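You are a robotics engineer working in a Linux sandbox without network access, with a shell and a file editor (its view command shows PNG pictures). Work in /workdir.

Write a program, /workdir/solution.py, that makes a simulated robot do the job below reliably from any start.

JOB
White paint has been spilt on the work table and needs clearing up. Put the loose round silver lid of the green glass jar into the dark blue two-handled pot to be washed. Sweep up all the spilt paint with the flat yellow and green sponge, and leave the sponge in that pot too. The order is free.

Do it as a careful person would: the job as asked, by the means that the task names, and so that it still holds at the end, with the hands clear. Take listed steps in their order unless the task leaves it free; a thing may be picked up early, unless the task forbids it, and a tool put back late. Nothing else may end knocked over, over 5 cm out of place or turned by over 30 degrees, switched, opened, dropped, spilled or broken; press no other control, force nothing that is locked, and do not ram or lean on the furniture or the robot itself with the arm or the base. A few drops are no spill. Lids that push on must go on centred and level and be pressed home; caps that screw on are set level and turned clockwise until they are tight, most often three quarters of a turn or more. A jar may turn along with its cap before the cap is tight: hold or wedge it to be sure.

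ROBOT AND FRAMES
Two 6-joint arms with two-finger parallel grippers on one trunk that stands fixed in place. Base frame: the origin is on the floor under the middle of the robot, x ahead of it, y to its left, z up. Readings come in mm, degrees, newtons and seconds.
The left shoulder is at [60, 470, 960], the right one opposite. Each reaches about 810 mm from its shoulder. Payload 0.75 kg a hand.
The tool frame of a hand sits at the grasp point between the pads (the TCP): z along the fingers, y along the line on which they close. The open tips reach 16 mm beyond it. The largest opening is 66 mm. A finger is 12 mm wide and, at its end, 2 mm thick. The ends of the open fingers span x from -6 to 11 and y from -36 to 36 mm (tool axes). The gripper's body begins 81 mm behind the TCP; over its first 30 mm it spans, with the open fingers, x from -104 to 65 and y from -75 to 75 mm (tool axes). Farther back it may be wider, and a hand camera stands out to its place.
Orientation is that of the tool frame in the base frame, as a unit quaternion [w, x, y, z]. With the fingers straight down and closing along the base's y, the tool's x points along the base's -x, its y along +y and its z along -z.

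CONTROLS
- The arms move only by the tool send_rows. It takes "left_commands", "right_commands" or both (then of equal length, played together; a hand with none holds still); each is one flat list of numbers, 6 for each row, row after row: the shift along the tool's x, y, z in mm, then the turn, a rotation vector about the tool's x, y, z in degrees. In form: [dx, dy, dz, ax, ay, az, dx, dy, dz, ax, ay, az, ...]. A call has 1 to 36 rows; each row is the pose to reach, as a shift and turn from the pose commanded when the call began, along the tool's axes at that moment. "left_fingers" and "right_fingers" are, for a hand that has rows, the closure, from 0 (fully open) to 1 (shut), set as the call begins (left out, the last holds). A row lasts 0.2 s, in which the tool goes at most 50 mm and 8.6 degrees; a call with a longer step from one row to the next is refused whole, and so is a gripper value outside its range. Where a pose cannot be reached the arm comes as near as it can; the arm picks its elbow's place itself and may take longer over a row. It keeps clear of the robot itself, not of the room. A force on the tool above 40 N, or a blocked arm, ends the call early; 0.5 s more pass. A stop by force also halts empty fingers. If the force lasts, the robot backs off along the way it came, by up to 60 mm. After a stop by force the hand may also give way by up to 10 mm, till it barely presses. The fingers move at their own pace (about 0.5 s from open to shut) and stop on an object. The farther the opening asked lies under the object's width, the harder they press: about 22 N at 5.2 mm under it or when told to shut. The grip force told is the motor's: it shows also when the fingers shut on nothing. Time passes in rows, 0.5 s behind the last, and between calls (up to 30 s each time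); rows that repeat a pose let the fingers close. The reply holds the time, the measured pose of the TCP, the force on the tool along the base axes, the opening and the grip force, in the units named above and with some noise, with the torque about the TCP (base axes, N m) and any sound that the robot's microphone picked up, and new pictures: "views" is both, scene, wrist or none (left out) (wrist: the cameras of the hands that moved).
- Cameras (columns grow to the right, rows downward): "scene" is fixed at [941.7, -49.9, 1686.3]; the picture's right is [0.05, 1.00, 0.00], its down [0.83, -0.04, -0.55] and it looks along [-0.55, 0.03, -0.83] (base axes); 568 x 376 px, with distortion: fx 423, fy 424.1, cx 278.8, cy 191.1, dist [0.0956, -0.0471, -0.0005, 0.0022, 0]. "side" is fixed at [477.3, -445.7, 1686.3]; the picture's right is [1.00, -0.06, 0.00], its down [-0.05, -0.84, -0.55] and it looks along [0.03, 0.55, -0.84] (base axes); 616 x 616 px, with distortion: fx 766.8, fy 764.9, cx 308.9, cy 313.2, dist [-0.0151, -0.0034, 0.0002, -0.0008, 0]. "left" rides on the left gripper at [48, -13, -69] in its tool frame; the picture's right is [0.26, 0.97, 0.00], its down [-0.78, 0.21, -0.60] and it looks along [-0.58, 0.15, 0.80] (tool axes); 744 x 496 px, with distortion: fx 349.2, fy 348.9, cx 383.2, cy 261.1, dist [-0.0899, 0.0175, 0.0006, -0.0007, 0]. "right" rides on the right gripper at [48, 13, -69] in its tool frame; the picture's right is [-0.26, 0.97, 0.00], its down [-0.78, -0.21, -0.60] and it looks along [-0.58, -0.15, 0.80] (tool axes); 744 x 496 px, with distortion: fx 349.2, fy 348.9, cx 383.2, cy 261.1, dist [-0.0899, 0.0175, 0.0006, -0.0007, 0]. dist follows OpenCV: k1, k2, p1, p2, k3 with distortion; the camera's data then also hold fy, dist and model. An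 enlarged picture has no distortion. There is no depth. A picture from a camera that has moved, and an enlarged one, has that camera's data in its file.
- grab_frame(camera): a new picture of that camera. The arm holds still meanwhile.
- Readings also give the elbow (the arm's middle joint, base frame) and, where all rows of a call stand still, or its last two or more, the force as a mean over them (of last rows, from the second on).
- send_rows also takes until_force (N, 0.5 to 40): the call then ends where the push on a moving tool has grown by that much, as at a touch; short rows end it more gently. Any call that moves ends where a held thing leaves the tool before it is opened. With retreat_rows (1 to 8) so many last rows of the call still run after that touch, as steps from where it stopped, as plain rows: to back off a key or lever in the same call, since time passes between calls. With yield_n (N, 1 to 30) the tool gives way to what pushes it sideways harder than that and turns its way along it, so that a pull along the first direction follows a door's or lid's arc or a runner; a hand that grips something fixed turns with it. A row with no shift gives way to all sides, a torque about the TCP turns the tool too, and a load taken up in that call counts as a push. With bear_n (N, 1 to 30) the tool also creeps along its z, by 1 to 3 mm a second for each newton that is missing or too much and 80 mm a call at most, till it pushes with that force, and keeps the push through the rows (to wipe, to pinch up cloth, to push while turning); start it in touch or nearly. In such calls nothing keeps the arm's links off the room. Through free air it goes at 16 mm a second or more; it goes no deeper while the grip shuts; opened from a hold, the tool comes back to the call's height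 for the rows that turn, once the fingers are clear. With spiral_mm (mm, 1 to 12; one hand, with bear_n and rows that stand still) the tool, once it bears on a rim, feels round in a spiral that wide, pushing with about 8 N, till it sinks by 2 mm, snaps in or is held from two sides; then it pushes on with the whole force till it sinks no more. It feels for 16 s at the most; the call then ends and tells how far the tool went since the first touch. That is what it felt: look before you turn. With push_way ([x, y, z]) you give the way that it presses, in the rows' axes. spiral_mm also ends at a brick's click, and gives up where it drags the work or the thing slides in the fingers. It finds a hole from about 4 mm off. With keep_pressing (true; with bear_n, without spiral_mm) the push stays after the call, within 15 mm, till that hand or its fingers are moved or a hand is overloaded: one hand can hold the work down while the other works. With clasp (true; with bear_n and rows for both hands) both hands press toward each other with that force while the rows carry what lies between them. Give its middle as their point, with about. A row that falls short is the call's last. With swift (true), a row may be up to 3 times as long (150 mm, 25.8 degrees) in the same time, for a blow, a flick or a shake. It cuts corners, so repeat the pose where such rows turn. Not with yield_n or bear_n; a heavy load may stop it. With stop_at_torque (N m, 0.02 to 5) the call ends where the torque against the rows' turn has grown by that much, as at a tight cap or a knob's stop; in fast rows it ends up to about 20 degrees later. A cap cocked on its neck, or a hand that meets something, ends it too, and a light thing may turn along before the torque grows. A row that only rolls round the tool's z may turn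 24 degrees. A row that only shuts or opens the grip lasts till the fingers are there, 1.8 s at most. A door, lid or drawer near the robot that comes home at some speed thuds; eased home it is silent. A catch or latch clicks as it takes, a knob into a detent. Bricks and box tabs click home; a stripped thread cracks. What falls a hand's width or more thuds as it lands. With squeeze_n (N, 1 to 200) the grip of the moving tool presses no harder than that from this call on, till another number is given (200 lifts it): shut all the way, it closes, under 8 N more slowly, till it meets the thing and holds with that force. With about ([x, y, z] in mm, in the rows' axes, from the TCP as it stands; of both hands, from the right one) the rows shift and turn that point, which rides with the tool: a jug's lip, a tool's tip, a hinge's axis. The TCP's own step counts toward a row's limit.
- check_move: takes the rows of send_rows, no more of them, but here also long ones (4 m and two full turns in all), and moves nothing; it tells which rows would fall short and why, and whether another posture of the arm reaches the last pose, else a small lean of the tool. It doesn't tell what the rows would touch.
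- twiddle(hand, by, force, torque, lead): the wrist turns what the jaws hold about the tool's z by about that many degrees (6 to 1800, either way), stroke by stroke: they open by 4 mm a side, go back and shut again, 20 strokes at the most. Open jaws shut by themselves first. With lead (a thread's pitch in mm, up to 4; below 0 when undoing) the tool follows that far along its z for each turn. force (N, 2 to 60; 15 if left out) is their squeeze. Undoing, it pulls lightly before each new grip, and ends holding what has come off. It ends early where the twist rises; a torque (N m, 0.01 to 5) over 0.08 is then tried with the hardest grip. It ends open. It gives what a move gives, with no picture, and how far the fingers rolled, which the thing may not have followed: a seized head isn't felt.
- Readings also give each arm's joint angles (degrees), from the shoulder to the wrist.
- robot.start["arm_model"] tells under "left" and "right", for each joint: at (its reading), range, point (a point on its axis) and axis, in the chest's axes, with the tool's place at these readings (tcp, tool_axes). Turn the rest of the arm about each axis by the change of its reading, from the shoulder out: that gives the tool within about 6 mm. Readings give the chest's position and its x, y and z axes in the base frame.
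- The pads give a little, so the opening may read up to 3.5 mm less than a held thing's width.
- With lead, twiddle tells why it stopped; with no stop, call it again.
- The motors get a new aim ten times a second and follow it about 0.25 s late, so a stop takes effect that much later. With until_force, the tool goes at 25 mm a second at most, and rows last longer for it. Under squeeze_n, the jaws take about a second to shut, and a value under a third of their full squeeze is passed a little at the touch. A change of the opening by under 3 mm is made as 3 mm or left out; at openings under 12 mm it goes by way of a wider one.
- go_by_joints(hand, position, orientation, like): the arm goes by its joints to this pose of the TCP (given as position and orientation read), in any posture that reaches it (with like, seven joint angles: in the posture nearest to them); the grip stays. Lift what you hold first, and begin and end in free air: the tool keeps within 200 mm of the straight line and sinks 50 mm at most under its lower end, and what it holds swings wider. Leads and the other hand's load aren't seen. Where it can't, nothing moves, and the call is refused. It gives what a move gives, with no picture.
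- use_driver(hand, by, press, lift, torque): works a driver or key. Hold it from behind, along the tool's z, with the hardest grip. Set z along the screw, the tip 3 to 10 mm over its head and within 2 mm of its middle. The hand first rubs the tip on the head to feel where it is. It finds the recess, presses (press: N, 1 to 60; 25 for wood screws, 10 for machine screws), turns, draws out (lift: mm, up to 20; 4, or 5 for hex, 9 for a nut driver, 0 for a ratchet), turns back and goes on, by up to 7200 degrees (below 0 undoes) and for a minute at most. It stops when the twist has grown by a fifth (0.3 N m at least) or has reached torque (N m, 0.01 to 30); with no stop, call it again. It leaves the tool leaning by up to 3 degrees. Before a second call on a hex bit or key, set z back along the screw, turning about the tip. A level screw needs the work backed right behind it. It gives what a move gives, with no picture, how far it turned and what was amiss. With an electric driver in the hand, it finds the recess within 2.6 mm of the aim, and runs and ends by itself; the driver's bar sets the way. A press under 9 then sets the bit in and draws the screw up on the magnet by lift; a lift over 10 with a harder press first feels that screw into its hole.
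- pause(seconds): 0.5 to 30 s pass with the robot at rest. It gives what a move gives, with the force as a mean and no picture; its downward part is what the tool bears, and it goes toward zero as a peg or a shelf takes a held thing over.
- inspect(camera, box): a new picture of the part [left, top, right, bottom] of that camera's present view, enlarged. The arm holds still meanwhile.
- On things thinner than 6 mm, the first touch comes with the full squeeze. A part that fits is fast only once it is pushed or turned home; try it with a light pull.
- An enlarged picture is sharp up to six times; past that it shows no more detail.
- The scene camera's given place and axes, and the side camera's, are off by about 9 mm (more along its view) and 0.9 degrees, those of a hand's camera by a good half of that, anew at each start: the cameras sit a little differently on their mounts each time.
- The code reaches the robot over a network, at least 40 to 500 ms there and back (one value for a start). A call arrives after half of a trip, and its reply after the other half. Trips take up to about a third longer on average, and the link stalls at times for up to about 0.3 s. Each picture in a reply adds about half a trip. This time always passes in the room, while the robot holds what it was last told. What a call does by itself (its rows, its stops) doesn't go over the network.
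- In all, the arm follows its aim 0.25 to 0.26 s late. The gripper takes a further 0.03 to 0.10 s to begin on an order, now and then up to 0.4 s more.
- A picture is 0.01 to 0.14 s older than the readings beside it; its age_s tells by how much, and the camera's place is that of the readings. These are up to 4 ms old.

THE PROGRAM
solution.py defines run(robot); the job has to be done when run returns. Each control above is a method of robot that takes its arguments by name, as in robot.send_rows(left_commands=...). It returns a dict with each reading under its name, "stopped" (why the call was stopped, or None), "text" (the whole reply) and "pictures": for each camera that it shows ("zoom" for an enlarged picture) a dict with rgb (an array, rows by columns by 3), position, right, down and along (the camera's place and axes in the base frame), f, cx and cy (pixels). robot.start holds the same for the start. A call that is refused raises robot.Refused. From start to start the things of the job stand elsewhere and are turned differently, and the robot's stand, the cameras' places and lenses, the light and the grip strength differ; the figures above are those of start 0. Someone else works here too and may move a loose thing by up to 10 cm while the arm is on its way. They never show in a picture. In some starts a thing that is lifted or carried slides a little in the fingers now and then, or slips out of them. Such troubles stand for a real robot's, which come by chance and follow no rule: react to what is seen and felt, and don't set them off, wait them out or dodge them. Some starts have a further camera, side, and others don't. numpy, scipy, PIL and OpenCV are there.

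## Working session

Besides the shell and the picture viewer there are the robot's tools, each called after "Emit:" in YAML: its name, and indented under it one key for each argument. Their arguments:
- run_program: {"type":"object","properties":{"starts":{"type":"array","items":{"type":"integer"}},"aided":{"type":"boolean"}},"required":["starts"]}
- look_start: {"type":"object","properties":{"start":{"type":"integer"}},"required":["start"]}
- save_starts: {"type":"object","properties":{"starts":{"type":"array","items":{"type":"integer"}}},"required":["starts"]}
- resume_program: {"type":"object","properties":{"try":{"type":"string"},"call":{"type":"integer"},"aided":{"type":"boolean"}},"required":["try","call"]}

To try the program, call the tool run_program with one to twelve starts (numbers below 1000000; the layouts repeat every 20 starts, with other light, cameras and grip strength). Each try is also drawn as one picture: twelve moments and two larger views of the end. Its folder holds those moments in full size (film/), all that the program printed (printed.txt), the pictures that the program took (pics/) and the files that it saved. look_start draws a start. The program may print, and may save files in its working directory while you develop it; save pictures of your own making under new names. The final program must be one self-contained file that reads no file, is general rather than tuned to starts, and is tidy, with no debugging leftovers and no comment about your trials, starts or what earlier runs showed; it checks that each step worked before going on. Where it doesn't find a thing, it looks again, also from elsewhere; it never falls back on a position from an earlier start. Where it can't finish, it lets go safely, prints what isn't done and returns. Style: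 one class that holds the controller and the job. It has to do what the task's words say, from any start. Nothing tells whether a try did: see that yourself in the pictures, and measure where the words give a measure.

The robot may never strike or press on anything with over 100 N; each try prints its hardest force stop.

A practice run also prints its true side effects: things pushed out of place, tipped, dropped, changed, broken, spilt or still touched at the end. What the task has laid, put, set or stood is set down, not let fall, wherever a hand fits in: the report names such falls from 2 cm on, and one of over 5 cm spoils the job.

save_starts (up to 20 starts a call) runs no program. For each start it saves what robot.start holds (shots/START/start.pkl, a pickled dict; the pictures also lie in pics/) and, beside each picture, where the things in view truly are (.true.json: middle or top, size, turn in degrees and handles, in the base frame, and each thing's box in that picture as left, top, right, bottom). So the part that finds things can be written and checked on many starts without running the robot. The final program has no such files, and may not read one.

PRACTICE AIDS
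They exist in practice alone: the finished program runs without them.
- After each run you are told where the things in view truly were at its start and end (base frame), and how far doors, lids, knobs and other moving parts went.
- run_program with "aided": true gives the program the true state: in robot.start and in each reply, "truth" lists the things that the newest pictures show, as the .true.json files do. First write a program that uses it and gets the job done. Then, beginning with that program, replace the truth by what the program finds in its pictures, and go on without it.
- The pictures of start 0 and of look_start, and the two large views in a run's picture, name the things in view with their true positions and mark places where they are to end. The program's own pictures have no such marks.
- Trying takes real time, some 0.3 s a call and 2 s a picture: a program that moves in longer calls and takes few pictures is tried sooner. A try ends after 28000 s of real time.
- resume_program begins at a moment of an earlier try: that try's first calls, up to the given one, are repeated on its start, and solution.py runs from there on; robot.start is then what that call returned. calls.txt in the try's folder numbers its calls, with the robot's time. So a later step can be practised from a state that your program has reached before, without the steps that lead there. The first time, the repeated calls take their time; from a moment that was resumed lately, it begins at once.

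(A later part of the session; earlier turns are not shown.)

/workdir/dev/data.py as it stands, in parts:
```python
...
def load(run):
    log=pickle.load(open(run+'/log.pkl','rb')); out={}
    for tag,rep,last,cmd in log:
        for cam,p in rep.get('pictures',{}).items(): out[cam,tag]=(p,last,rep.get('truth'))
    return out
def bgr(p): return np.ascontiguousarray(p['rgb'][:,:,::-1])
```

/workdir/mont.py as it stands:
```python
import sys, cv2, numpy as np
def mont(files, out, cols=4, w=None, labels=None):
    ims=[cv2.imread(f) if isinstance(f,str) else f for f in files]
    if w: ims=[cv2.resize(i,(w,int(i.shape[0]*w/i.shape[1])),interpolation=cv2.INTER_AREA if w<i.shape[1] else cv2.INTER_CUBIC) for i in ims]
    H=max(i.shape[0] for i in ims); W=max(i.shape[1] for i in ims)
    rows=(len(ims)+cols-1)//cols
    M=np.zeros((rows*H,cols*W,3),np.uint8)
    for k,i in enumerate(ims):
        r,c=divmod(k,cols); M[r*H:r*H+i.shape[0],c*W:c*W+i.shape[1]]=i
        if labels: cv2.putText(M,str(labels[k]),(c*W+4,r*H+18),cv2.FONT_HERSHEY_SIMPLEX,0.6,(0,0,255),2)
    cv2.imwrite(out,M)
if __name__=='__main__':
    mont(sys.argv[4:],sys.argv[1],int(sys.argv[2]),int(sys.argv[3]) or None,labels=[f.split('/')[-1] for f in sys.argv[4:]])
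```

View /workdir/view/a.png

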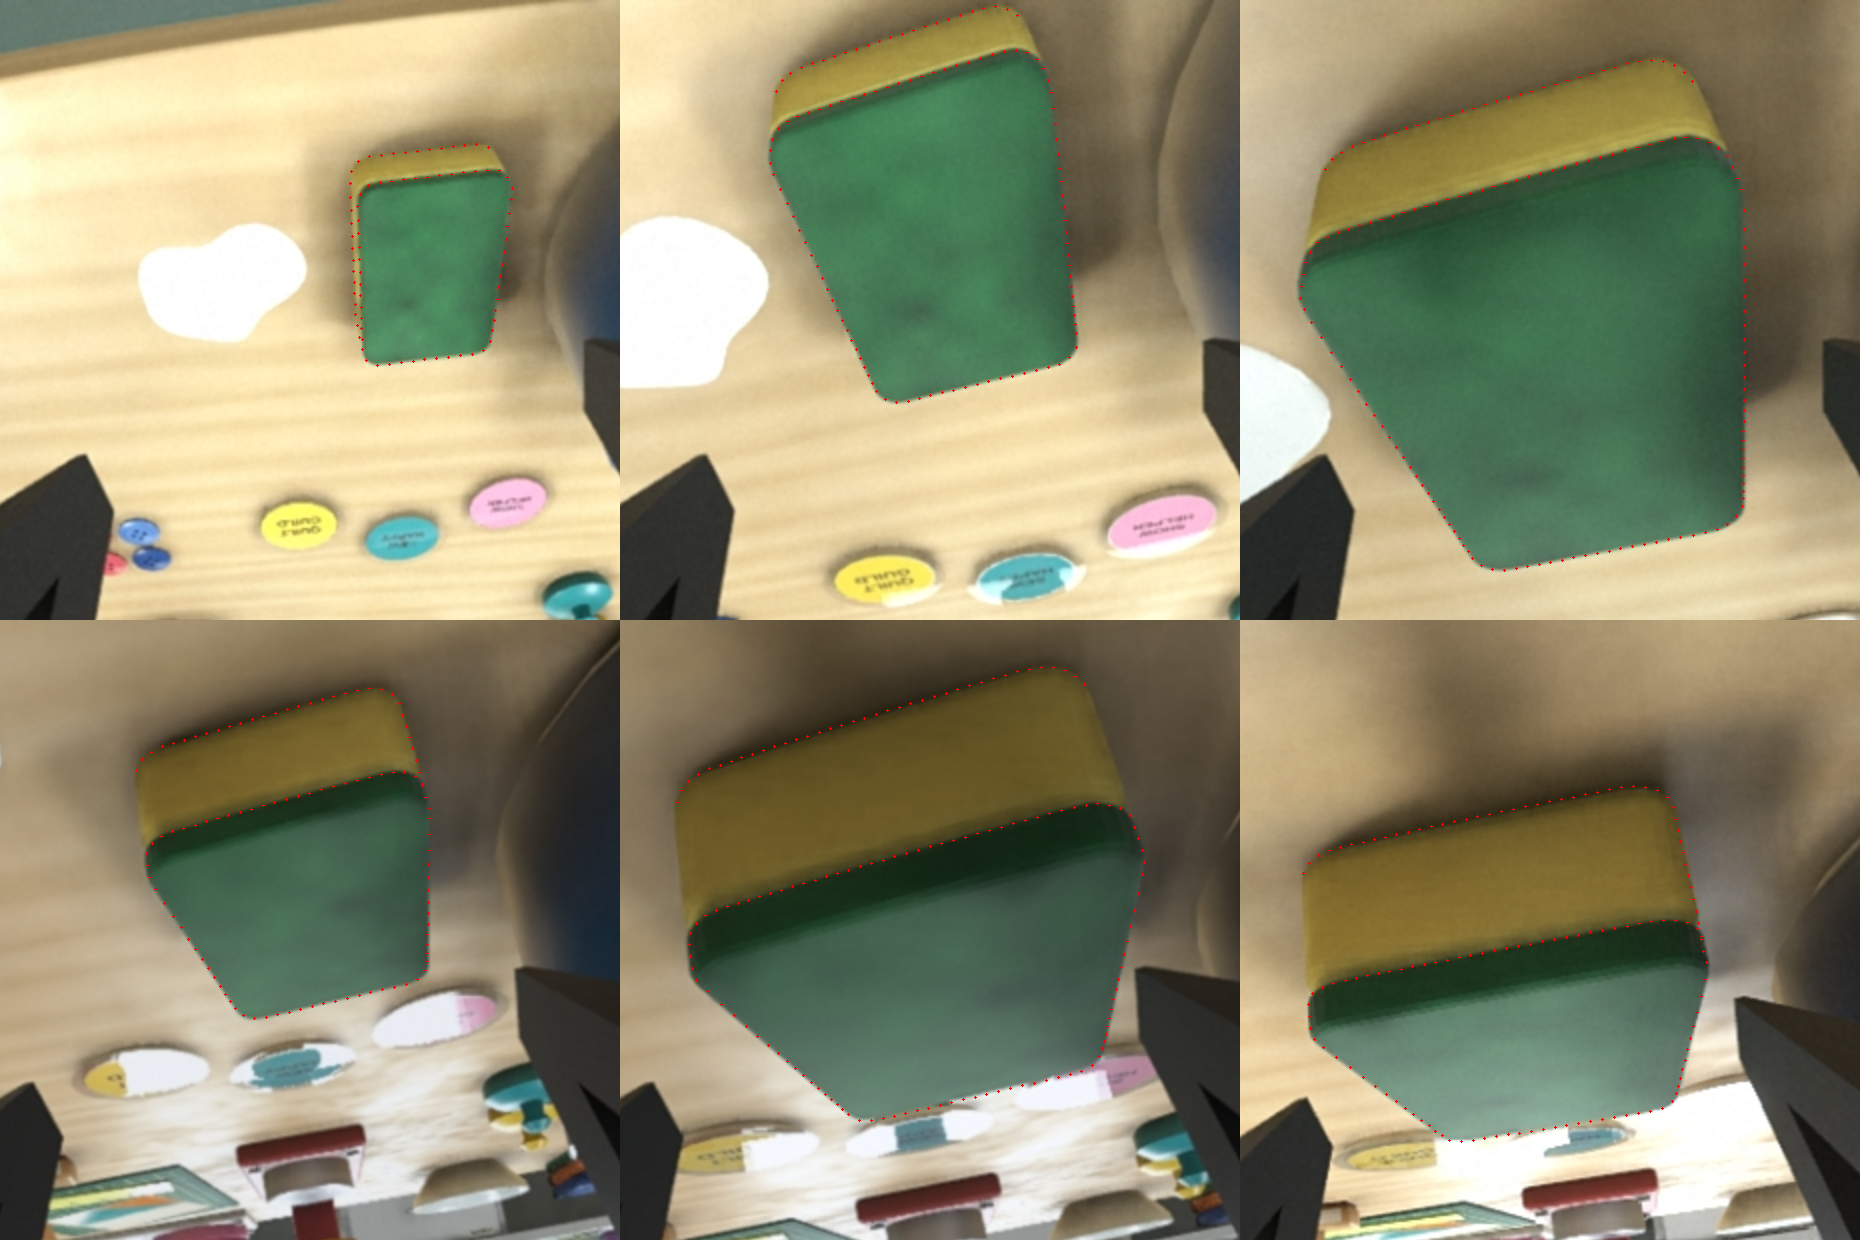

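```bash
cd /workdir; ls; ls dev runs; cat dev/kin.py dev/lib1.py
```

```text
dev
mont.py
pics
runs
shots
solution.py
start0
view
dev:
a2.py
data.py
e1.py
e2.py
e3.py
fing.py
kin.py
lib0.py
lib1.py
sp.py
vis0.py

runs:
002_start5
003_start5
004_start0
004_start13
004_start14
004_start16
004_start17
004_start3
004_start7
004_start9
import numpy as np
from scipy.spatial.transform import Rotation as Rot
SH={'left':np.array([60.,470,960]),'right':np.array([60.,-470,960])}
L1,L2,L3,BEND=305.94,300.0,199.75,np.arctan2(60,300)
def Rz(a): c,s=np.cos(a),np.sin(a); return np.array([[c,-s,0],[s,c,0],[0,0,1]])
def Ry(a): c,s=np.cos(a),np.sin(a); return np.array([[c,0,s],[0,1,0],[-s,0,c]])
def fk(h,q,jac=False):
    q=np.radians(q); A=Rz(q[0]); p1=SH[h]; p2=p1+A@Ry(q[1]+BEND)[:,2]*L1
    B=A@Ry(q[1]+q[2]); w=p2+B[:,2]*L2; Cc=B@Rz(q[3]); D=Cc@Ry(q[4]); E=D@Rz(q[5]); p=w+E[:,2]*L3
    if not jac: return p,E
    ax=[np.array([0,0,1.]),A[:,1],A[:,1],B[:,2],Cc[:,1],D[:,2]]; pt=[p1,p1,p2,w,w,w]
    return p,E,np.array([np.r_[np.cross(a,p-o)/1000,a] for a,o in zip(ax,pt)]).T
def ik(h,p,R):
    w=np.array(p)-R[:,2]*L3-SH[h]; q0=np.arctan2(w[1],w[0]); r=np.hypot(w[0],w[1]); d=min(np.linalg.norm(w),L1+L2-1e-6)
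    a=np.arctan2(r,w[2]); up=a-np.arccos((L1*L1+d*d-L2*L2)/(2*L1*d)); fo=a+np.arccos((L2*L2+d*d-L1*L1)/(2*L2*d))
    M=(Rz(q0)@Ry(fo)).T@R
    q3=np.arctan2(M[1,2],M[0,2]); q4=np.arccos(np.clip(M[2,2],-1,1)); q5=np.arctan2(M[2,1],-M[2,0])
    return np.degrees([q0,up-BEND,fo-up+BEND,q3,q4,q5])
def pose(rep,h): return np.array(rep[h+'_position']), Rot.from_quat(rep[h+'_orientation'],scalar_first=True).as_matrix()
import pickle, cv2
np.set_printoptions(suppress=True, precision=1, linewidth=200)
BAND=np.array([0.25,0.95,0.6,0.15,0.35,0.2])
def tool(az, tilt, side=0., roll=0.):
    return Rot.from_euler('ZYX',[az,-tilt,side],degrees=True).as_matrix()@np.diag([-1.,1,-1])@Rot.from_euler('z',roll,degrees=True).as_matrix()
def azim(h,p): return np.degrees(np.arctan2(p[1]-SH[h][1],p[0]-SH[h][0]))
def reach(h,p,R): return np.linalg.norm(np.array(p)-R[:,2]*L3-SH[h])
class C:
    def __init__(s,robot):
        s.r=robot; s.last=robot.start; s.log=[]
        s.cmd={h:s.pose(h) for h in SH}; s.play={h:np.zeros(6) for h in SH}
        s.keep('start',robot.start)
    def keep(s,tag,rep):
        if 'left_position' in rep: s.last=rep
        s.log.append((tag,rep,{k:v for k,v in s.last.items() if k!='pictures'},dict(s.cmd))); return rep
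    def save(s): pickle.dump(s.log,open('log.pkl','wb'))
    def pose(s,h): return pose(s.last,h)
    def send(s,tag,**kw):
        for h in ('left','right'):
            if h+'_commands' in kw:
                l=np.array(kw[h+'_commands'][-1]); p0,R0=s.cmd[h]
                s.cmd[h]=(p0+R0@l[:3],R0@Rot.from_rotvec(l[3:],degrees=True).as_matrix())
                kw[h+'_commands']=[float(x) for x in np.ravel(kw[h+'_commands'])]
        return s.keep(tag,s.r.send_rows(**kw))
    def show(s,h,tag,p,R):
        rep=s.last; p1,R1=s.pose(h)
        print(tag,h[0],'t',rep['time'],'p',p1,'e',p1-p,Rot.from_matrix(R1@R.T).as_rotvec(degrees=True),'F',rep[h+'_wrist_force'],'w',rep[h+'_grip_width'],rep[h+'_finger_force'],rep['stopped'] or '', [l for l in rep['text'].split('\n') if not l.startswith(('left_','right_','chest','time')) and 'allow a turn' not in l] or '')
    def go(s,h,p,R,tag='go',step=25.,hold=1,**kw):
        p=np.array(p,float); p0,R0=s.pose(h); q0=ik(h,p0,R0); pl=s.play[h].copy()
        rv=Rot.from_matrix(R0.T@R).as_rotvec()
        n=int(max(1,np.ceil(np.linalg.norm(p-p0)/step),np.ceil(np.degrees(np.linalg.norm(rv))/5)))
        pc,Rc=fk(h,q0+pl); rows=[]; ref=q0.copy()
        for k in range(1,n+1):
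            q=ik(h,p0+(p-p0)*k/n,R0@Rot.from_rotvec(rv*k/n).as_matrix())
            mv=np.abs(q-ref)>0.07; pl=np.where(mv,np.sign(q-ref)*BAND,pl); ref=np.where(mv,q,ref)
            pk,Rk=fk(h,q+pl); rows.append(np.r_[Rc.T@(pk-pc),Rot.from_matrix(Rc.T@Rk).as_rotvec(degrees=True)])
        out=[];prev=np.zeros(6)
        for r in rows:
            m=int(max(1,np.ceil(np.linalg.norm(r[:3]-prev[:3])/48),np.ceil(np.linalg.norm(r[3:]-prev[3:])/8)))
            out+=[prev+(r-prev)*(i+1)/m for i in range(m)]; prev=r
        rep=s.send(tag,**{h+'_commands':out+out[-1:]*hold},**kw)
        s.play[h]=np.clip(q+pl-ik(h,*s.pose(h)),-BAND,BAND)
        s.show(h,tag,p,R)
        return rep
    def grip(s,h,v,**kw):
        rep=s.send('grip',**{h+'_commands':[np.zeros(6)]*3,h+'_fingers':v},**kw); s.show(h,'grip',*s.pose(h)); return rep
    def pic(s,cam,tag): return s.keep(tag,s.r.grab_frame(camera=cam))
```

```bash
cd /workdir; cat dev/vis0.py dev/sp.py dev/data.py dev/e3.py
```

```text
from types import SimpleNamespace as NS
from scipy.optimize import least_squares
from scipy.ndimage import gaussian_filter1d
import cv2
def turn(v): return Rot.from_rotvec(v,degrees=True).as_matrix()
def lens(pic):
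    return NS(f=np.array([pic['f'],pic.get('fy',pic['f'])]),c=np.array([pic['cx'],pic['cy']]),dist=np.array(pic.get('dist',np.zeros(5)),float))
def proj(L,Pc):
    xy=Pc[...,:2]/np.maximum(Pc[...,2:],1.); x,y=xy[...,0],xy[...,1]; r2=np.minimum(x*x+y*y,2.); k1,k2,p1,p2,k3=L.dist
    g=1+r2*(k1+r2*(k2+r2*k3))
    return np.stack([x*g+2*p1*x*y+p2*(r2+2*x*x),y*g+p1*(r2+2*y*y)+2*p2*x*y],-1)*L.f+L.c
def sample(img,px):
    m=np.ascontiguousarray(px,np.float32).reshape(-1,px.shape[-2],2)
    return cv2.remap(img,m,None,cv2.INTER_LINEAR,borderMode=cv2.BORDER_CONSTANT,borderValue=(np.nan,)*4).reshape(px.shape[:-1]+img.shape[2:])
def axes(pic): return Rot.from_matrix(np.array([pic['right'],pic['down'],pic['along']]).T).as_matrix()
def find_edges(img,px,n,reach):
    off=np.arange(-reach-2,reach+2.01,.5)
    prof=sample(img,px[:,None]+n[:,None]*off[:,None]); d=np.nan_to_num(gaussian_filter1d(prof,1.5,axis=1,order=1,mode='nearest'))*2
    k=np.argmax(d[:,3:-3],1)+3; i=np.arange(len(k)); a,b,c=d[i,k-1],d[i,k],d[i,k+1]
    return off[k]+.25*np.clip((a-c)/np.minimum(a-2*b+c,-1e-9),-1,1), b
def finger_outline(w):
    P=[];T=[]
    for s in (1,-1):
        S=np.array([1,s,1.])
        for a,d,ks,way in (((7.6,2.0,16),(.2,.43,-1),np.linspace(2,20,8),-1),((7.6,-.07,16),(-1,0,0),np.linspace(2,8,6),1),((-2.15,-.07,16),(-.356,.098,-1),np.linspace(2,28,8),1)):
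            for k in ks: P.append((np.array(a)+[0,w/2,0]+k*np.array(d))*S); T.append(np.array(d)*S*s*way)
    P=np.array(P);T=np.array(T); return P,T/np.linalg.norm(T,axis=1)[:,None]
def normals(f,P,T):
    a=f(P); t=f(P+T*.1)-a; t/=np.linalg.norm(t,axis=-1)[...,None]+1e-12; return a,np.stack([-t[...,1],t[...,0]],-1)
def calib(pics,nom):
    L=lens(pics[0]); im=np.max([p['rgb'].astype('float32').mean(2) for p in pics],0)
    px=lambda x,P: proj(L,(P-nom[0]-x[:3])@(turn(x[3:])@nom[1]))
    P,T=finger_outline(66); g=np.arange(-18,18.1,1.2); X=np.stack(np.meshgrid(g,g,np.arange(-20,20.1,2)),-1).reshape(-1,3)
    a=proj(L,(P[None]-nom[0]-X[:,None])@nom[1]); x=np.zeros(6); _,n=normals(lambda P:px(x,P),P,T)
    b=cv2.GaussianBlur(np.minimum(im,130),(0,0),2)
    x[:3]=X[np.nanargmax(np.nanmean(sample(b,a+4*n)-sample(b,a-4*n),1))]
    for reach in (8,4,2):
        a,n=normals(lambda P:px(x,P),P,T); o,s=find_edges(im,a,n,reach); t=a+n*o[:,None]
        x=least_squares(lambda x:np.r_[((px(x,P)-t)*n).sum(1)*(s>8)/.4,x/[6,6,6,.35,.35,.35]],x,loss='soft_l1').x
    return nom[0]+x[:3],turn(x[3:])@nom[1]
def ring(a,b,r,z,n=5):
    out=[]
    for k,(sx,sy) in enumerate(((1,1),(-1,1),(-1,-1),(1,-1))):
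        t=np.radians(90*k+np.linspace(0,90,n)); out.append(np.c_[sx*(a-r)+r*np.cos(t),sy*(b-r)+r*np.sin(t),np.full(n,z)])
    return np.vstack(out)
def hull_points(f,V,step=6.):
    """returns weights (i,j,t) along the hull"""
    a=f(V); idx=cv2.convexHull(a.astype('float32'),returnPoints=False)[:,0]; j=np.roll(idx,-1)
    ln=np.linalg.norm(a[j]-a[idx],axis=1); cum=np.r_[0,np.cumsum(ln)]; s=np.arange(step/2,cum[-1],step); k=np.searchsorted(cum,s)-1
    t=(s-cum[k])/ln[k]; d=(a[j]-a[idx])[k]/ln[k,None]
    return idx[k],j[k],t,np.c_[d[:,1],-d[:,0]]
import sys; sys.path.insert(0,'dev')
from data import *
from kin import *
exec(open('dev/vis0.py').read())
def sponge(m):
    a,b,r,z1,z2,bev,ya,yb,yr,z0=m
    G=np.vstack([ring(a,b,r,z1),ring(a,b,r,z2-bev),ring(a-bev,b-bev,r-bev,z2)])
    Y=np.vstack([ring(ya,yb,yr,z1),ring(ya,yb,yr,z0)])
    return G,np.vstack([G,Y])
m=np.array([45,30,6,24,31,1.5,45,30,6,1.])
V=[]
for run in sorted(glob.glob('runs/004*')):
    d=load(run); h='right'; p,last,tr=d[h,'start']; tp,tR=pose(last,h)
    mount=calib([d[h,t][0] for t in ('survey','near','far','open')],(tR.T@(p['position']-tp),tR.T@axes(p)))
    t=[x for x in tr if x['name']=='sponge'][0]; co=np.array(t['corners'])[:,:2]; e=max([co[1]-co[0],co[2]-co[1]],key=np.linalg.norm); yaw=np.degrees(np.arctan(e[1]/e[0]))
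    for tag in ('survey','far','near'):
        p,last,_=d[h,tag]; rgb=cv2.GaussianBlur(p['rgb'].astype('float32'),(0,0),.7); r,g,b=np.moveaxis(rgb,2,0)
        green=np.clip((g-np.maximum(r,b))/(g+10),-.05,.2); whole=np.clip((g-b)/(g+10),.3,.55)
        V.append(NS(name=run[-7:]+tag,L=lens(p),T=pose(last,h),mount=mount,o=np.array([*co.mean(0),860]),Ro=turn([0,0,yaw]),ch=[-green,-whole],x=np.zeros(6),rgb=p['rgb']))
def px(v,x,P):
    R=turn(x[3:])@v.T[1]; p=v.T[0]+x[:3]
    return proj(v.L,(P@v.Ro.T+v.o-p-R@v.mount[0])@(R@v.mount[1]))
for it,reach in enumerate((30,20,12,6,4,3,2,2)):
    obs=[]
    for v in V:
        ob=[]
        for k,W in enumerate(sponge(m)):
            i,j,t,n=hull_points(lambda P:px(v,v.x,P),W); 
            if k==1:
                ok=(i>=60)&(j>=60); i,j,t,n=i[ok],j[ok],t[ok],n[ok]
            a=px(v,v.x,W[i]+(W[j]-W[i])*t[:,None]); o,s=find_edges(v.ch[k],a,n,reach); ob.append((i,j,t,n,a+n*o[:,None],(s>.02)*1.))
        v.ob=ob
    def one(v,x,mm):
        return np.concatenate([((px(v,x,W[i]+(W[j]-W[i])*t[:,None])-tg)*n).sum(1)*w/.7 for W,(i,j,t,n,tg,w) in zip(sponge(mm),v.ob)]+[x/[10,10,10,3,3,3]])
    for v in V: v.x=least_squares(lambda x:one(v,x,m),v.x,loss='soft_l1' if reach>5 else 'cauchy').x
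    if it>=4:
        from scipy.linalg import block_diag
        free=[1,2,3,5,6,7,8,9]
        def res(z):
            mm=m.copy(); mm[free]=z[:8]; return np.concatenate([one(v,x,mm) for v,x in zip(V,z[8:].reshape(-1,6))])
        S=block_diag(*[np.ones((len(one(v,v.x,m)),6)) for v in V]); S=np.c_[np.ones((len(S),8)),S]
        z=least_squares(res,np.r_[m[free],np.ravel([v.x for v in V])],loss='cauchy',jac_sparsity=S,max_nfev=20,x_scale='jac').x; m[free]=z[:8]
        for v,x in zip(V,z[8:].reshape(-1,6)): v.x=x
        print(m,np.median(np.abs(res(z)))*.7)
ims=[]
for v in V:
    print('%16s'%v.name,v.x, 'tool',v.x[3:]@v.T[1])
    im=np.ascontiguousarray(v.rgb[:,:,::-1]); im=cv2.resize(im,None,fx=2,fy=2)
    for W,(i,j,t,n,tg,w) in zip(sponge(m),v.ob):
        for q in px(v,v.x,W[i]+(W[j]-W[i])*t[:,None]): cv2.circle(im,tuple(np.round(q*2+.5).astype(int)),1,(0,0,255),-1)
    ims.append(im[0:620,480:1100])
mont([ims[k] for k in (0,1,2,4,5,23)],'view/a.png',3)
import pickle,glob,numpy as np,cv2,sys
sys.path.insert(0,'/workdir'); sys.path.insert(0,'/workdir/dev')
from mont import mont
np.set_printoptions(suppress=True, precision=2, linewidth=200)
def load(run):
    log=pickle.load(open(run+'/log.pkl','rb')); out={}
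    for tag,rep,last,cmd in log:
        for cam,p in rep.get('pictures',{}).items(): out[cam,tag]=(p,last,rep.get('truth'))
    return out
def bgr(p): return np.ascontiguousarray(p['rgb'][:,:,::-1])
def run(robot):
    c=C(robot); T={t['name']:t for t in robot.start['truth']}
    sp=np.array(T['sponge']['centre']); lid=np.array(T['jar lid']['centre']); pot=np.array(T['enamel dye pot']['centre'])
    co=np.array(T['sponge']['corners'])[:,:2]; e=[co[1]-co[0],co[2]-co[1]]; e=max(e,key=np.linalg.norm); yaw=np.degrees(np.arctan(e[1]/e[0]))
    h='right'
    c.go(h,[470,-200,1120],tool(10,15)); c.pic(h,'survey')
    c.go(h,[540,-260,1030],tool(10,15)); c.pic(h,'paint')
    c.go(h,[560,-330,950],tool(10,5)); c.pic(h,'open')
    c.grip(h,0.5); c.pic(h,'half'); c.grip(h,1.0); c.pic(h,'shut'); c.grip(h,0.)
    for t in range(20,60,2):
        R=tool(yaw,t); g=sp+[-8,0,6]
        if max(reach(h,g-R[:,2]*k,R) for k in (0,60,130))<596: break
    print('tilt',t)
    c.go(h,g-R[:,2]*130,R); c.go(h,g-R[:,2]*130,R); c.pic(h,'far')
    c.go(h,g-R[:,2]*60,R); c.go(h,g-R[:,2]*60,R); c.go(h,g-R[:,2]*60,R); c.pic(h,'near')
    c.go(h,[420,-250,1100],tool(10,15))
    h='left'
    c.go(h,[470,250,1120],tool(-20,15)); c.pic(h,'survey')
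    R=tool(azim(h,lid),15); g=lid+[0,0,10]
    c.go(h,g-R[:,2]*130,R); c.go(h,g-R[:,2]*130,R); c.pic(h,'far')
    c.go(h,g-R[:,2]*55,R); c.go(h,g-R[:,2]*55,R); c.go(h,g-R[:,2]*55,R); c.pic(h,'near')
    c.grip(h,0.5); c.pic(h,'half'); c.grip(h,1.0); c.pic(h,'shut'); c.grip(h,0.)
    a=azim(h,pot); u=np.array([np.cos(np.radians(a)),np.sin(np.radians(a)),0]); R=tool(a,30)
    p=SH[h]+u*600; p[2]=1060
    c.go(h,g-tool(a,15)[:,2]*180,tool(a,20))
    c.go(h,p,R); c.go(h,p,R); c.pic(h,'pot')
    p=SH[h]+u*655; p[2]=1010
    c.go(h,p,R); c.go(h,p,R); c.pic(h,'pot2')
    c.save()
```

View /workdir/start0/pics/000_scene.png

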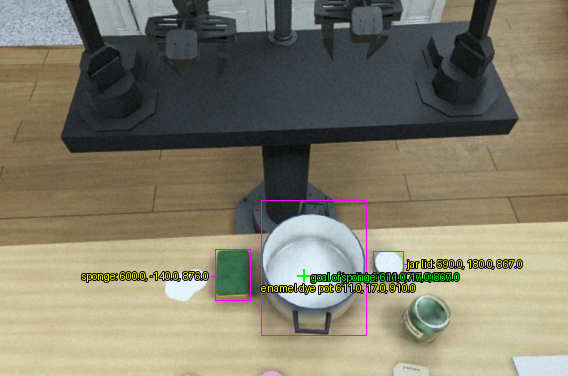

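View /workdir/start0/pics/000_side.png

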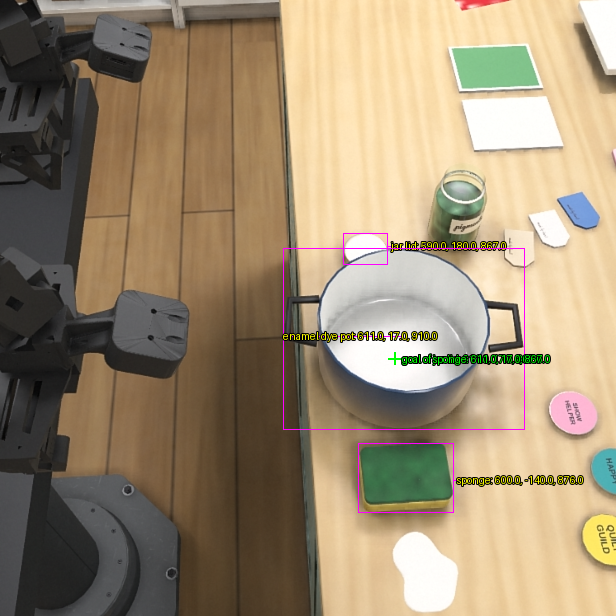

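```bash
cd /workdir; cat shots/0/pics/000_scene.true.json | head -c 3500; echo; python3 dev/sp.py
```

```text
{"time_s": 0.0, "things": [{"name": "jar lid", "centre": [590.0, 180.0, 867.0], "size": [58.0, 57.0, 15.0], "yaw": 90.0, "tilt": 0, "foot_top_z": [860.0, 875.0], "box": [373, 251, 403, 279]}, {"name": "enamel dye pot", "centre": [611.0, 17.0, 910.0], "size": [272.0, 189.0, 100.0], "yaw": 174.0, "tilt": 0, "foot_top_z": [860.0, 960.0], "box": [261, 200, 366, 335]}, {"name": "sponge", "centre": [600.0, -140.0, 876.0], "corners": [[555.0, -110.0, 889.0], [555.0, -170.0, 863.0], [645.0, -170.0, 863.0], [645.0, -110.0, 863.0]], "top_z": 892.0, "box": [215, 249, 250, 300]}]}
[45.   30.4   7.38 24.04 31.    1.87 44.73 30.39  7.12  1.11] 0.23475702411810517
[45.   30.5   7.76 24.08 31.    1.82 44.58 30.71  8.38  1.19] 0.16567032030596537
[45.   30.49  7.72 24.09 31.    1.72 44.57 30.79  8.55  1.24] 0.16200485877850382
[45.   30.47  7.68 24.11 31.    1.62 44.57 30.86  8.67  1.28] 0.16181795633120635
   _start0survey [  5.15   2.6  -20.76   0.17  -2.63  -1.74] tool [ 0.71 -2.62  1.6 ]
      _start0far [  3.94   0.98 -10.64  -0.09  -2.34  -1.3 ] tool [ 0.53 -2.34  1.2 ]
     _start0near [ 3.75  1.21 -6.15 -0.09 -2.04 -0.97] tool [ 0.43 -2.03  0.9 ]
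   start13survey [  7.6    3.18 -18.1    1.76   0.79   1.6 ] tool [-2.21  0.49 -1.08]
      start13far [ 10.17  -6.68 -10.5    0.75   1.23   0.09] tool [-0.73  1.12  0.53]
     start13near [ 8.47 -6.97 -7.59  0.69  1.57  0.02] tool [-0.65  1.47  0.58]
   start14survey [  1.95   2.91 -15.31  -0.42  -0.1   -0.48] tool [ 0.54 -0.03  0.36]
      start14far [  6.16  -5.02 -10.2   -0.27  -0.21  -0.31] tool [ 0.35 -0.24  0.19]
     start14near [ 5.97 -4.9  -6.73 -0.3   0.03 -0.62] tool [ 0.53 -0.    0.44]
   start16survey [  1.03   7.19 -17.29   3.18  -0.93   1.43] tool [-3.24 -1.46 -0.63]
      start16far [  2.69  -1.35 -12.6    2.34   0.19   1.29] tool [-2.65  0.34 -0.07]
     start16near [ 2.58 -2.05 -8.01  2.61  0.07  0.94] tool [-2.73  0.25  0.38]
   start17survey [  0.71   0.28 -21.26   0.64  -1.54  -2.48] tool [ 0.27 -1.64  2.48]
      start17far [  4.61  -2.83 -11.54   0.26  -1.2   -2.02] tool [ 0.65 -1.2   1.94]
     start17near [ 4.52 -2.53 -7.75  0.38 -0.8  -1.94] tool [ 0.51 -0.8   1.91]
   _start3survey [  4.04   5.51 -19.34   4.4   -0.16  -0.16] tool [-4.13 -0.89  1.23]
      _start3far [ 4.33 -0.95 -9.65  3.61  0.58 -0.54] tool [-2.79 -0.4   2.39]
     _start3near [ 4.01 -1.75 -6.46  3.7   0.66 -0.72] tool [-2.79 -0.37  2.59]
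   _start7survey [  1.94  -1.01 -20.01   4.77   3.08   1.23] tool [-5.36  2.26  0.13]
      _start7far [  5.97  -9.8  -14.82   3.51   4.23  -0.1 ] tool [-3.12  4.24  1.58]
     _start7near [  5.82 -10.49 -10.37   3.7    4.38  -0.81] tool [-2.98  4.38  2.35]
   _start9survey [  8.56   5.71 -19.19  -0.7   -1.72   2.25] tool [ 0.38 -1.56 -2.43]
      _start9far [ 7.89 -0.22 -7.3  -1.43 -1.15  2.5 ] tool [-0.62 -1.2  -2.79]
     _start9near [ 6.54  0.4  -3.77 -1.52 -0.84  2.44] tool [-0.47 -0.89 -2.83]
```

```bash
cd /workdir; sed -e 's/m=np.array(\[45,30,6,24,31,1.5,45,30,6,1.\])/m=np.array([47.5,32.2,8,25,32,1.5,47.3,32.4,8.5,1.])/' dev/sp.py > dev/sp2.py; python3 dev/sp2.py; python3 - <<'E'
import json
for s in range(20):
    t=[x for x in json.load(open(f'shots/{s}/pics/000_side.true.json'))['things'] if x['name']=='sponge'][0]
    print(s,t['centre'],t['corners'],t['top_z'])
E
```

```text
[47.5  32.23  8.07 25.01 32.    1.45 47.24 32.57  9.    1.04] 0.15815903066830228
[47.5  32.2   8.05 25.04 32.    1.37 47.21 32.64  9.18  1.03] 0.1575812779550309
[47.5  32.19  8.03 25.05 32.    1.31 47.18 32.68  9.24  1.02] 0.1577366177995994
[47.5  32.17  8.01 25.07 32.    1.26 47.15 32.7   9.28  1.01] 0.15706008828866377
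   _start0survey [-5.29 -0.12 -4.38 -0.01 -2.56 -1.74] tool [ 0.88 -2.53  1.56]
      _start0far [-2.56  1.46 -1.08 -0.08 -2.28 -1.29] tool [ 0.51 -2.27  1.19]
     _start0near [-1.58  1.84 -0.37 -0.15 -1.93 -0.97] tool [ 0.48 -1.92  0.87]
   start13survey [-6.29 -2.67 -1.51  1.58  0.81  1.58] tool [-2.04  0.53 -1.11]
      start13far [ 0.95 -7.25 -3.74  0.73  1.35  0.02] tool [-0.68  1.25  0.58]
     start13near [ 1.75 -7.4  -3.53  0.66  1.66 -0.01] tool [-0.61  1.57  0.59]
   start14survey [-6.69 -2.87  2.26 -0.58  0.06 -0.44] tool [0.65 0.16 0.29]
      start14far [-0.74 -3.71 -0.92 -0.22 -0.13 -0.31] tool [ 0.31 -0.15  0.2 ]
     start14near [ 0.71 -3.75 -0.34 -0.32  0.14 -0.62] tool [0.55 0.11 0.43]
   start16survey [-9.26  1.37  0.42  3.   -0.79  1.45] tool [-3.09 -1.28 -0.7 ]
      start16far [-5.15 -0.14 -3.69  2.36  0.27  1.29] tool [-2.67  0.41 -0.06]
     start16near [-3.56 -0.83 -1.99  2.59  0.21  0.9 ] tool [-2.69  0.38  0.4 ]
   start17survey [-9.43 -5.59 -4.    0.5  -1.36 -2.37] tool [ 0.35 -1.44  2.35]
      start17far [-2.81 -2.27 -2.34  0.32 -1.12 -2.02] tool [ 0.59 -1.12  1.96]
     start17near [-1.25 -1.86 -1.38  0.33 -0.7  -1.95] tool [ 0.56 -0.7   1.89]
   _start3survey [-5.64 -3.2  -2.17  4.21 -0.11 -0.09] tool [-3.98 -0.82  1.12]
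      _start3far [-3.86 -2.38 -1.3   3.62  0.68 -0.56] tool [-2.81 -0.3   2.43]
     _start3near [-2.32 -2.62 -1.04  3.63  0.78 -0.75] tool [-2.75 -0.22  2.6 ]
   _start7survey [-7.94 -7.2  -2.85  4.63  3.26  1.34] tool [-5.27  2.46 -0.01]
      _start7far [-1.13 -9.63 -5.76  3.54  4.32 -0.1 ] tool [-3.15  4.33  1.59]
     _start7near [  0.44 -10.29  -4.58   3.69   4.51  -0.82] tool [-2.97  4.5   2.35]
   _start9survey [-4.13 -1.06 -2.04 -0.75 -1.55  2.39] tool [ 0.36 -1.38 -2.58]
      _start9far [-2.1   0.78 -0.36 -1.46 -1.    2.5 ] tool [-0.59 -1.05 -2.82]
     _start9near [-1.07  1.3  -0.04 -1.53 -0.66  2.41] tool [-0.44 -0.71 -2.81]
0 [600.0, -140.0, 876.0] [[555.0, -110.0, 889.0], [555.0, -170.0, 863.0], [645.0, -170.0, 863.0], [645.0, -110.0, 863.0]] 892.0
1 [632.0, -85.0, 876.0] [[582.0, -104.0, 877.0], [669.0, -124.0, 863.0], [682.0, -66.0, 877.0], [595.0, -46.0, 889.0]] 892.0
2 [600.0, -90.0, 876.0] [[555.0, -60.0, 889.0], [555.0, -120.0, 863.0], [645.0, -120.0, 863.0], [645.0, -60.0, 863.0]] 892.0
3 [586.0, -32.0, 876.0] [[535.0, -15.0, 863.0], [550.0, -73.0, 863.0], [637.0, -49.0, 889.0], [622.0, 9.0, 863.0]] 892.0
4 [600.0, -90.0, 876.0] [[555.0, -60.0, 889.0], [555.0, -120.0, 863.0], [645.0, -120.0, 863.0], [645.0, -60.0, 863.0]] 892.0
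5 [600.0, -90.0, 876.0] [[555.0, -60.0, 889.0], [555.0, -120.0, 863.0], [645.0, -120.0, 863.0], [645.0, -60.0, 863.0]] 892.0
6 [638.0, -85.0, 876.0] [[589.0, -63.0, 863.0], [599.0, -122.0, 863.0], [687.0, -107.0, 877.0], [677.0, -48.0, 863.0]] 892.0
7 [600.0, -90.0, 876.0] [[555.0, -60.0, 889.0], [555.0, -120.0, 863.0], [645.0, -120.0, 863.0], [645.0, -60.0, 863.0]] 892.0
8 [600.0, -90.0, 876.0] [[555.0, -60.0, 889.0], [555.0, -120.0, 863.0], [645.0, -120.0, 863.0], [645.0, -60.0, 863.0]] 892.0
9 [642.0, -82.0, 876.0] [[596.0, -111.0, 863.0], [686.0, -113.0, 863.0], [688.0, -53.0, 863.0], [598.0, -51.0, 877.0]] 892.0
10 [641.0, -144.0, 876.0] [[595.0, -172.0, 863.0], [684.0, -176.0, 877.0], [687.0, -116.0, 863.0], [597.0, -112.0, 863.0]] 892.0
11 [600.0, -90.0, 876.0] [[555.0, -60.0, 889.0], [555.0, -120.0, 863.0], [645.0, -120.0, 863.0], [645.0, -60.0, 863.0]] 892.0
12 [595.0, -82.0, 876.0] [[548.0, -107.0, 863.0], [637.0, -116.0, 863.0], [642.0, -56.0, 863.0], [553.0, -48.0, 877.0]] 892.0
13 [661.0, -83.0, 876.0] [[613.0, -59.0, 863.0], [620.0, -118.0, 863.0], [709.0, -107.0, 877.0], [702.0, -47.0, 863.0]] 892.0
14 [573.0, -84.0, 876.0] [[526.0, -109.0, 863.0], [615.0, -118.0, 863.0], [621.0, -58.0, 863.0], [531.0, -50.0, 877.0]] 892.0
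15 [613.0, -88.0, 876.0] [[567.0, -60.0, 863.0], [570.0, -120.0, 877.0], [659.0, -116.0, 889.0], [657.0, -56.0, 863.0]] 892.0
16 [594.0, -79.0, 876.0] [[547.0, -106.0, 863.0], [637.0, -112.0, 863.0], [641.0, -52.0, 877.0], [551.0, -46.0, 889.0]] 892.0
17 [600.0, -90.0, 876.0] [[555.0, -60.0, 889.0], [555.0, -120.0, 863.0], [645.0, -120.0, 863.0], [645.0, -60.0, 863.0]] 892.0
18 [600.0, -90.0, 876.0] [[555.0, -60.0, 889.0], [555.0, -120.0, 863.0], [645.0, -120.0, 863.0], [645.0, -60.0, 863.0]] 892.0
19 [600.0, -90.0, 876.0] [[555.0, -60.0, 889.0], [555.0, -120.0, 863.0], [645.0, -120.0, 863.0], [645.0, -60.0, 863.0]] 892.0
```

```bash
cd /workdir; python3 - <<'E'
import sys; sys.path.insert(0,'dev')
from data import *
ims=[]
for run in sorted(glob.glob('runs/004*'))[:8]:
    d=load(run)
    ims+=[bgr(d['right',t][0]) for t in ('survey','near')]
mont(ims,'view/a.png',4,w=450)
E
```

```text
(no output)
```

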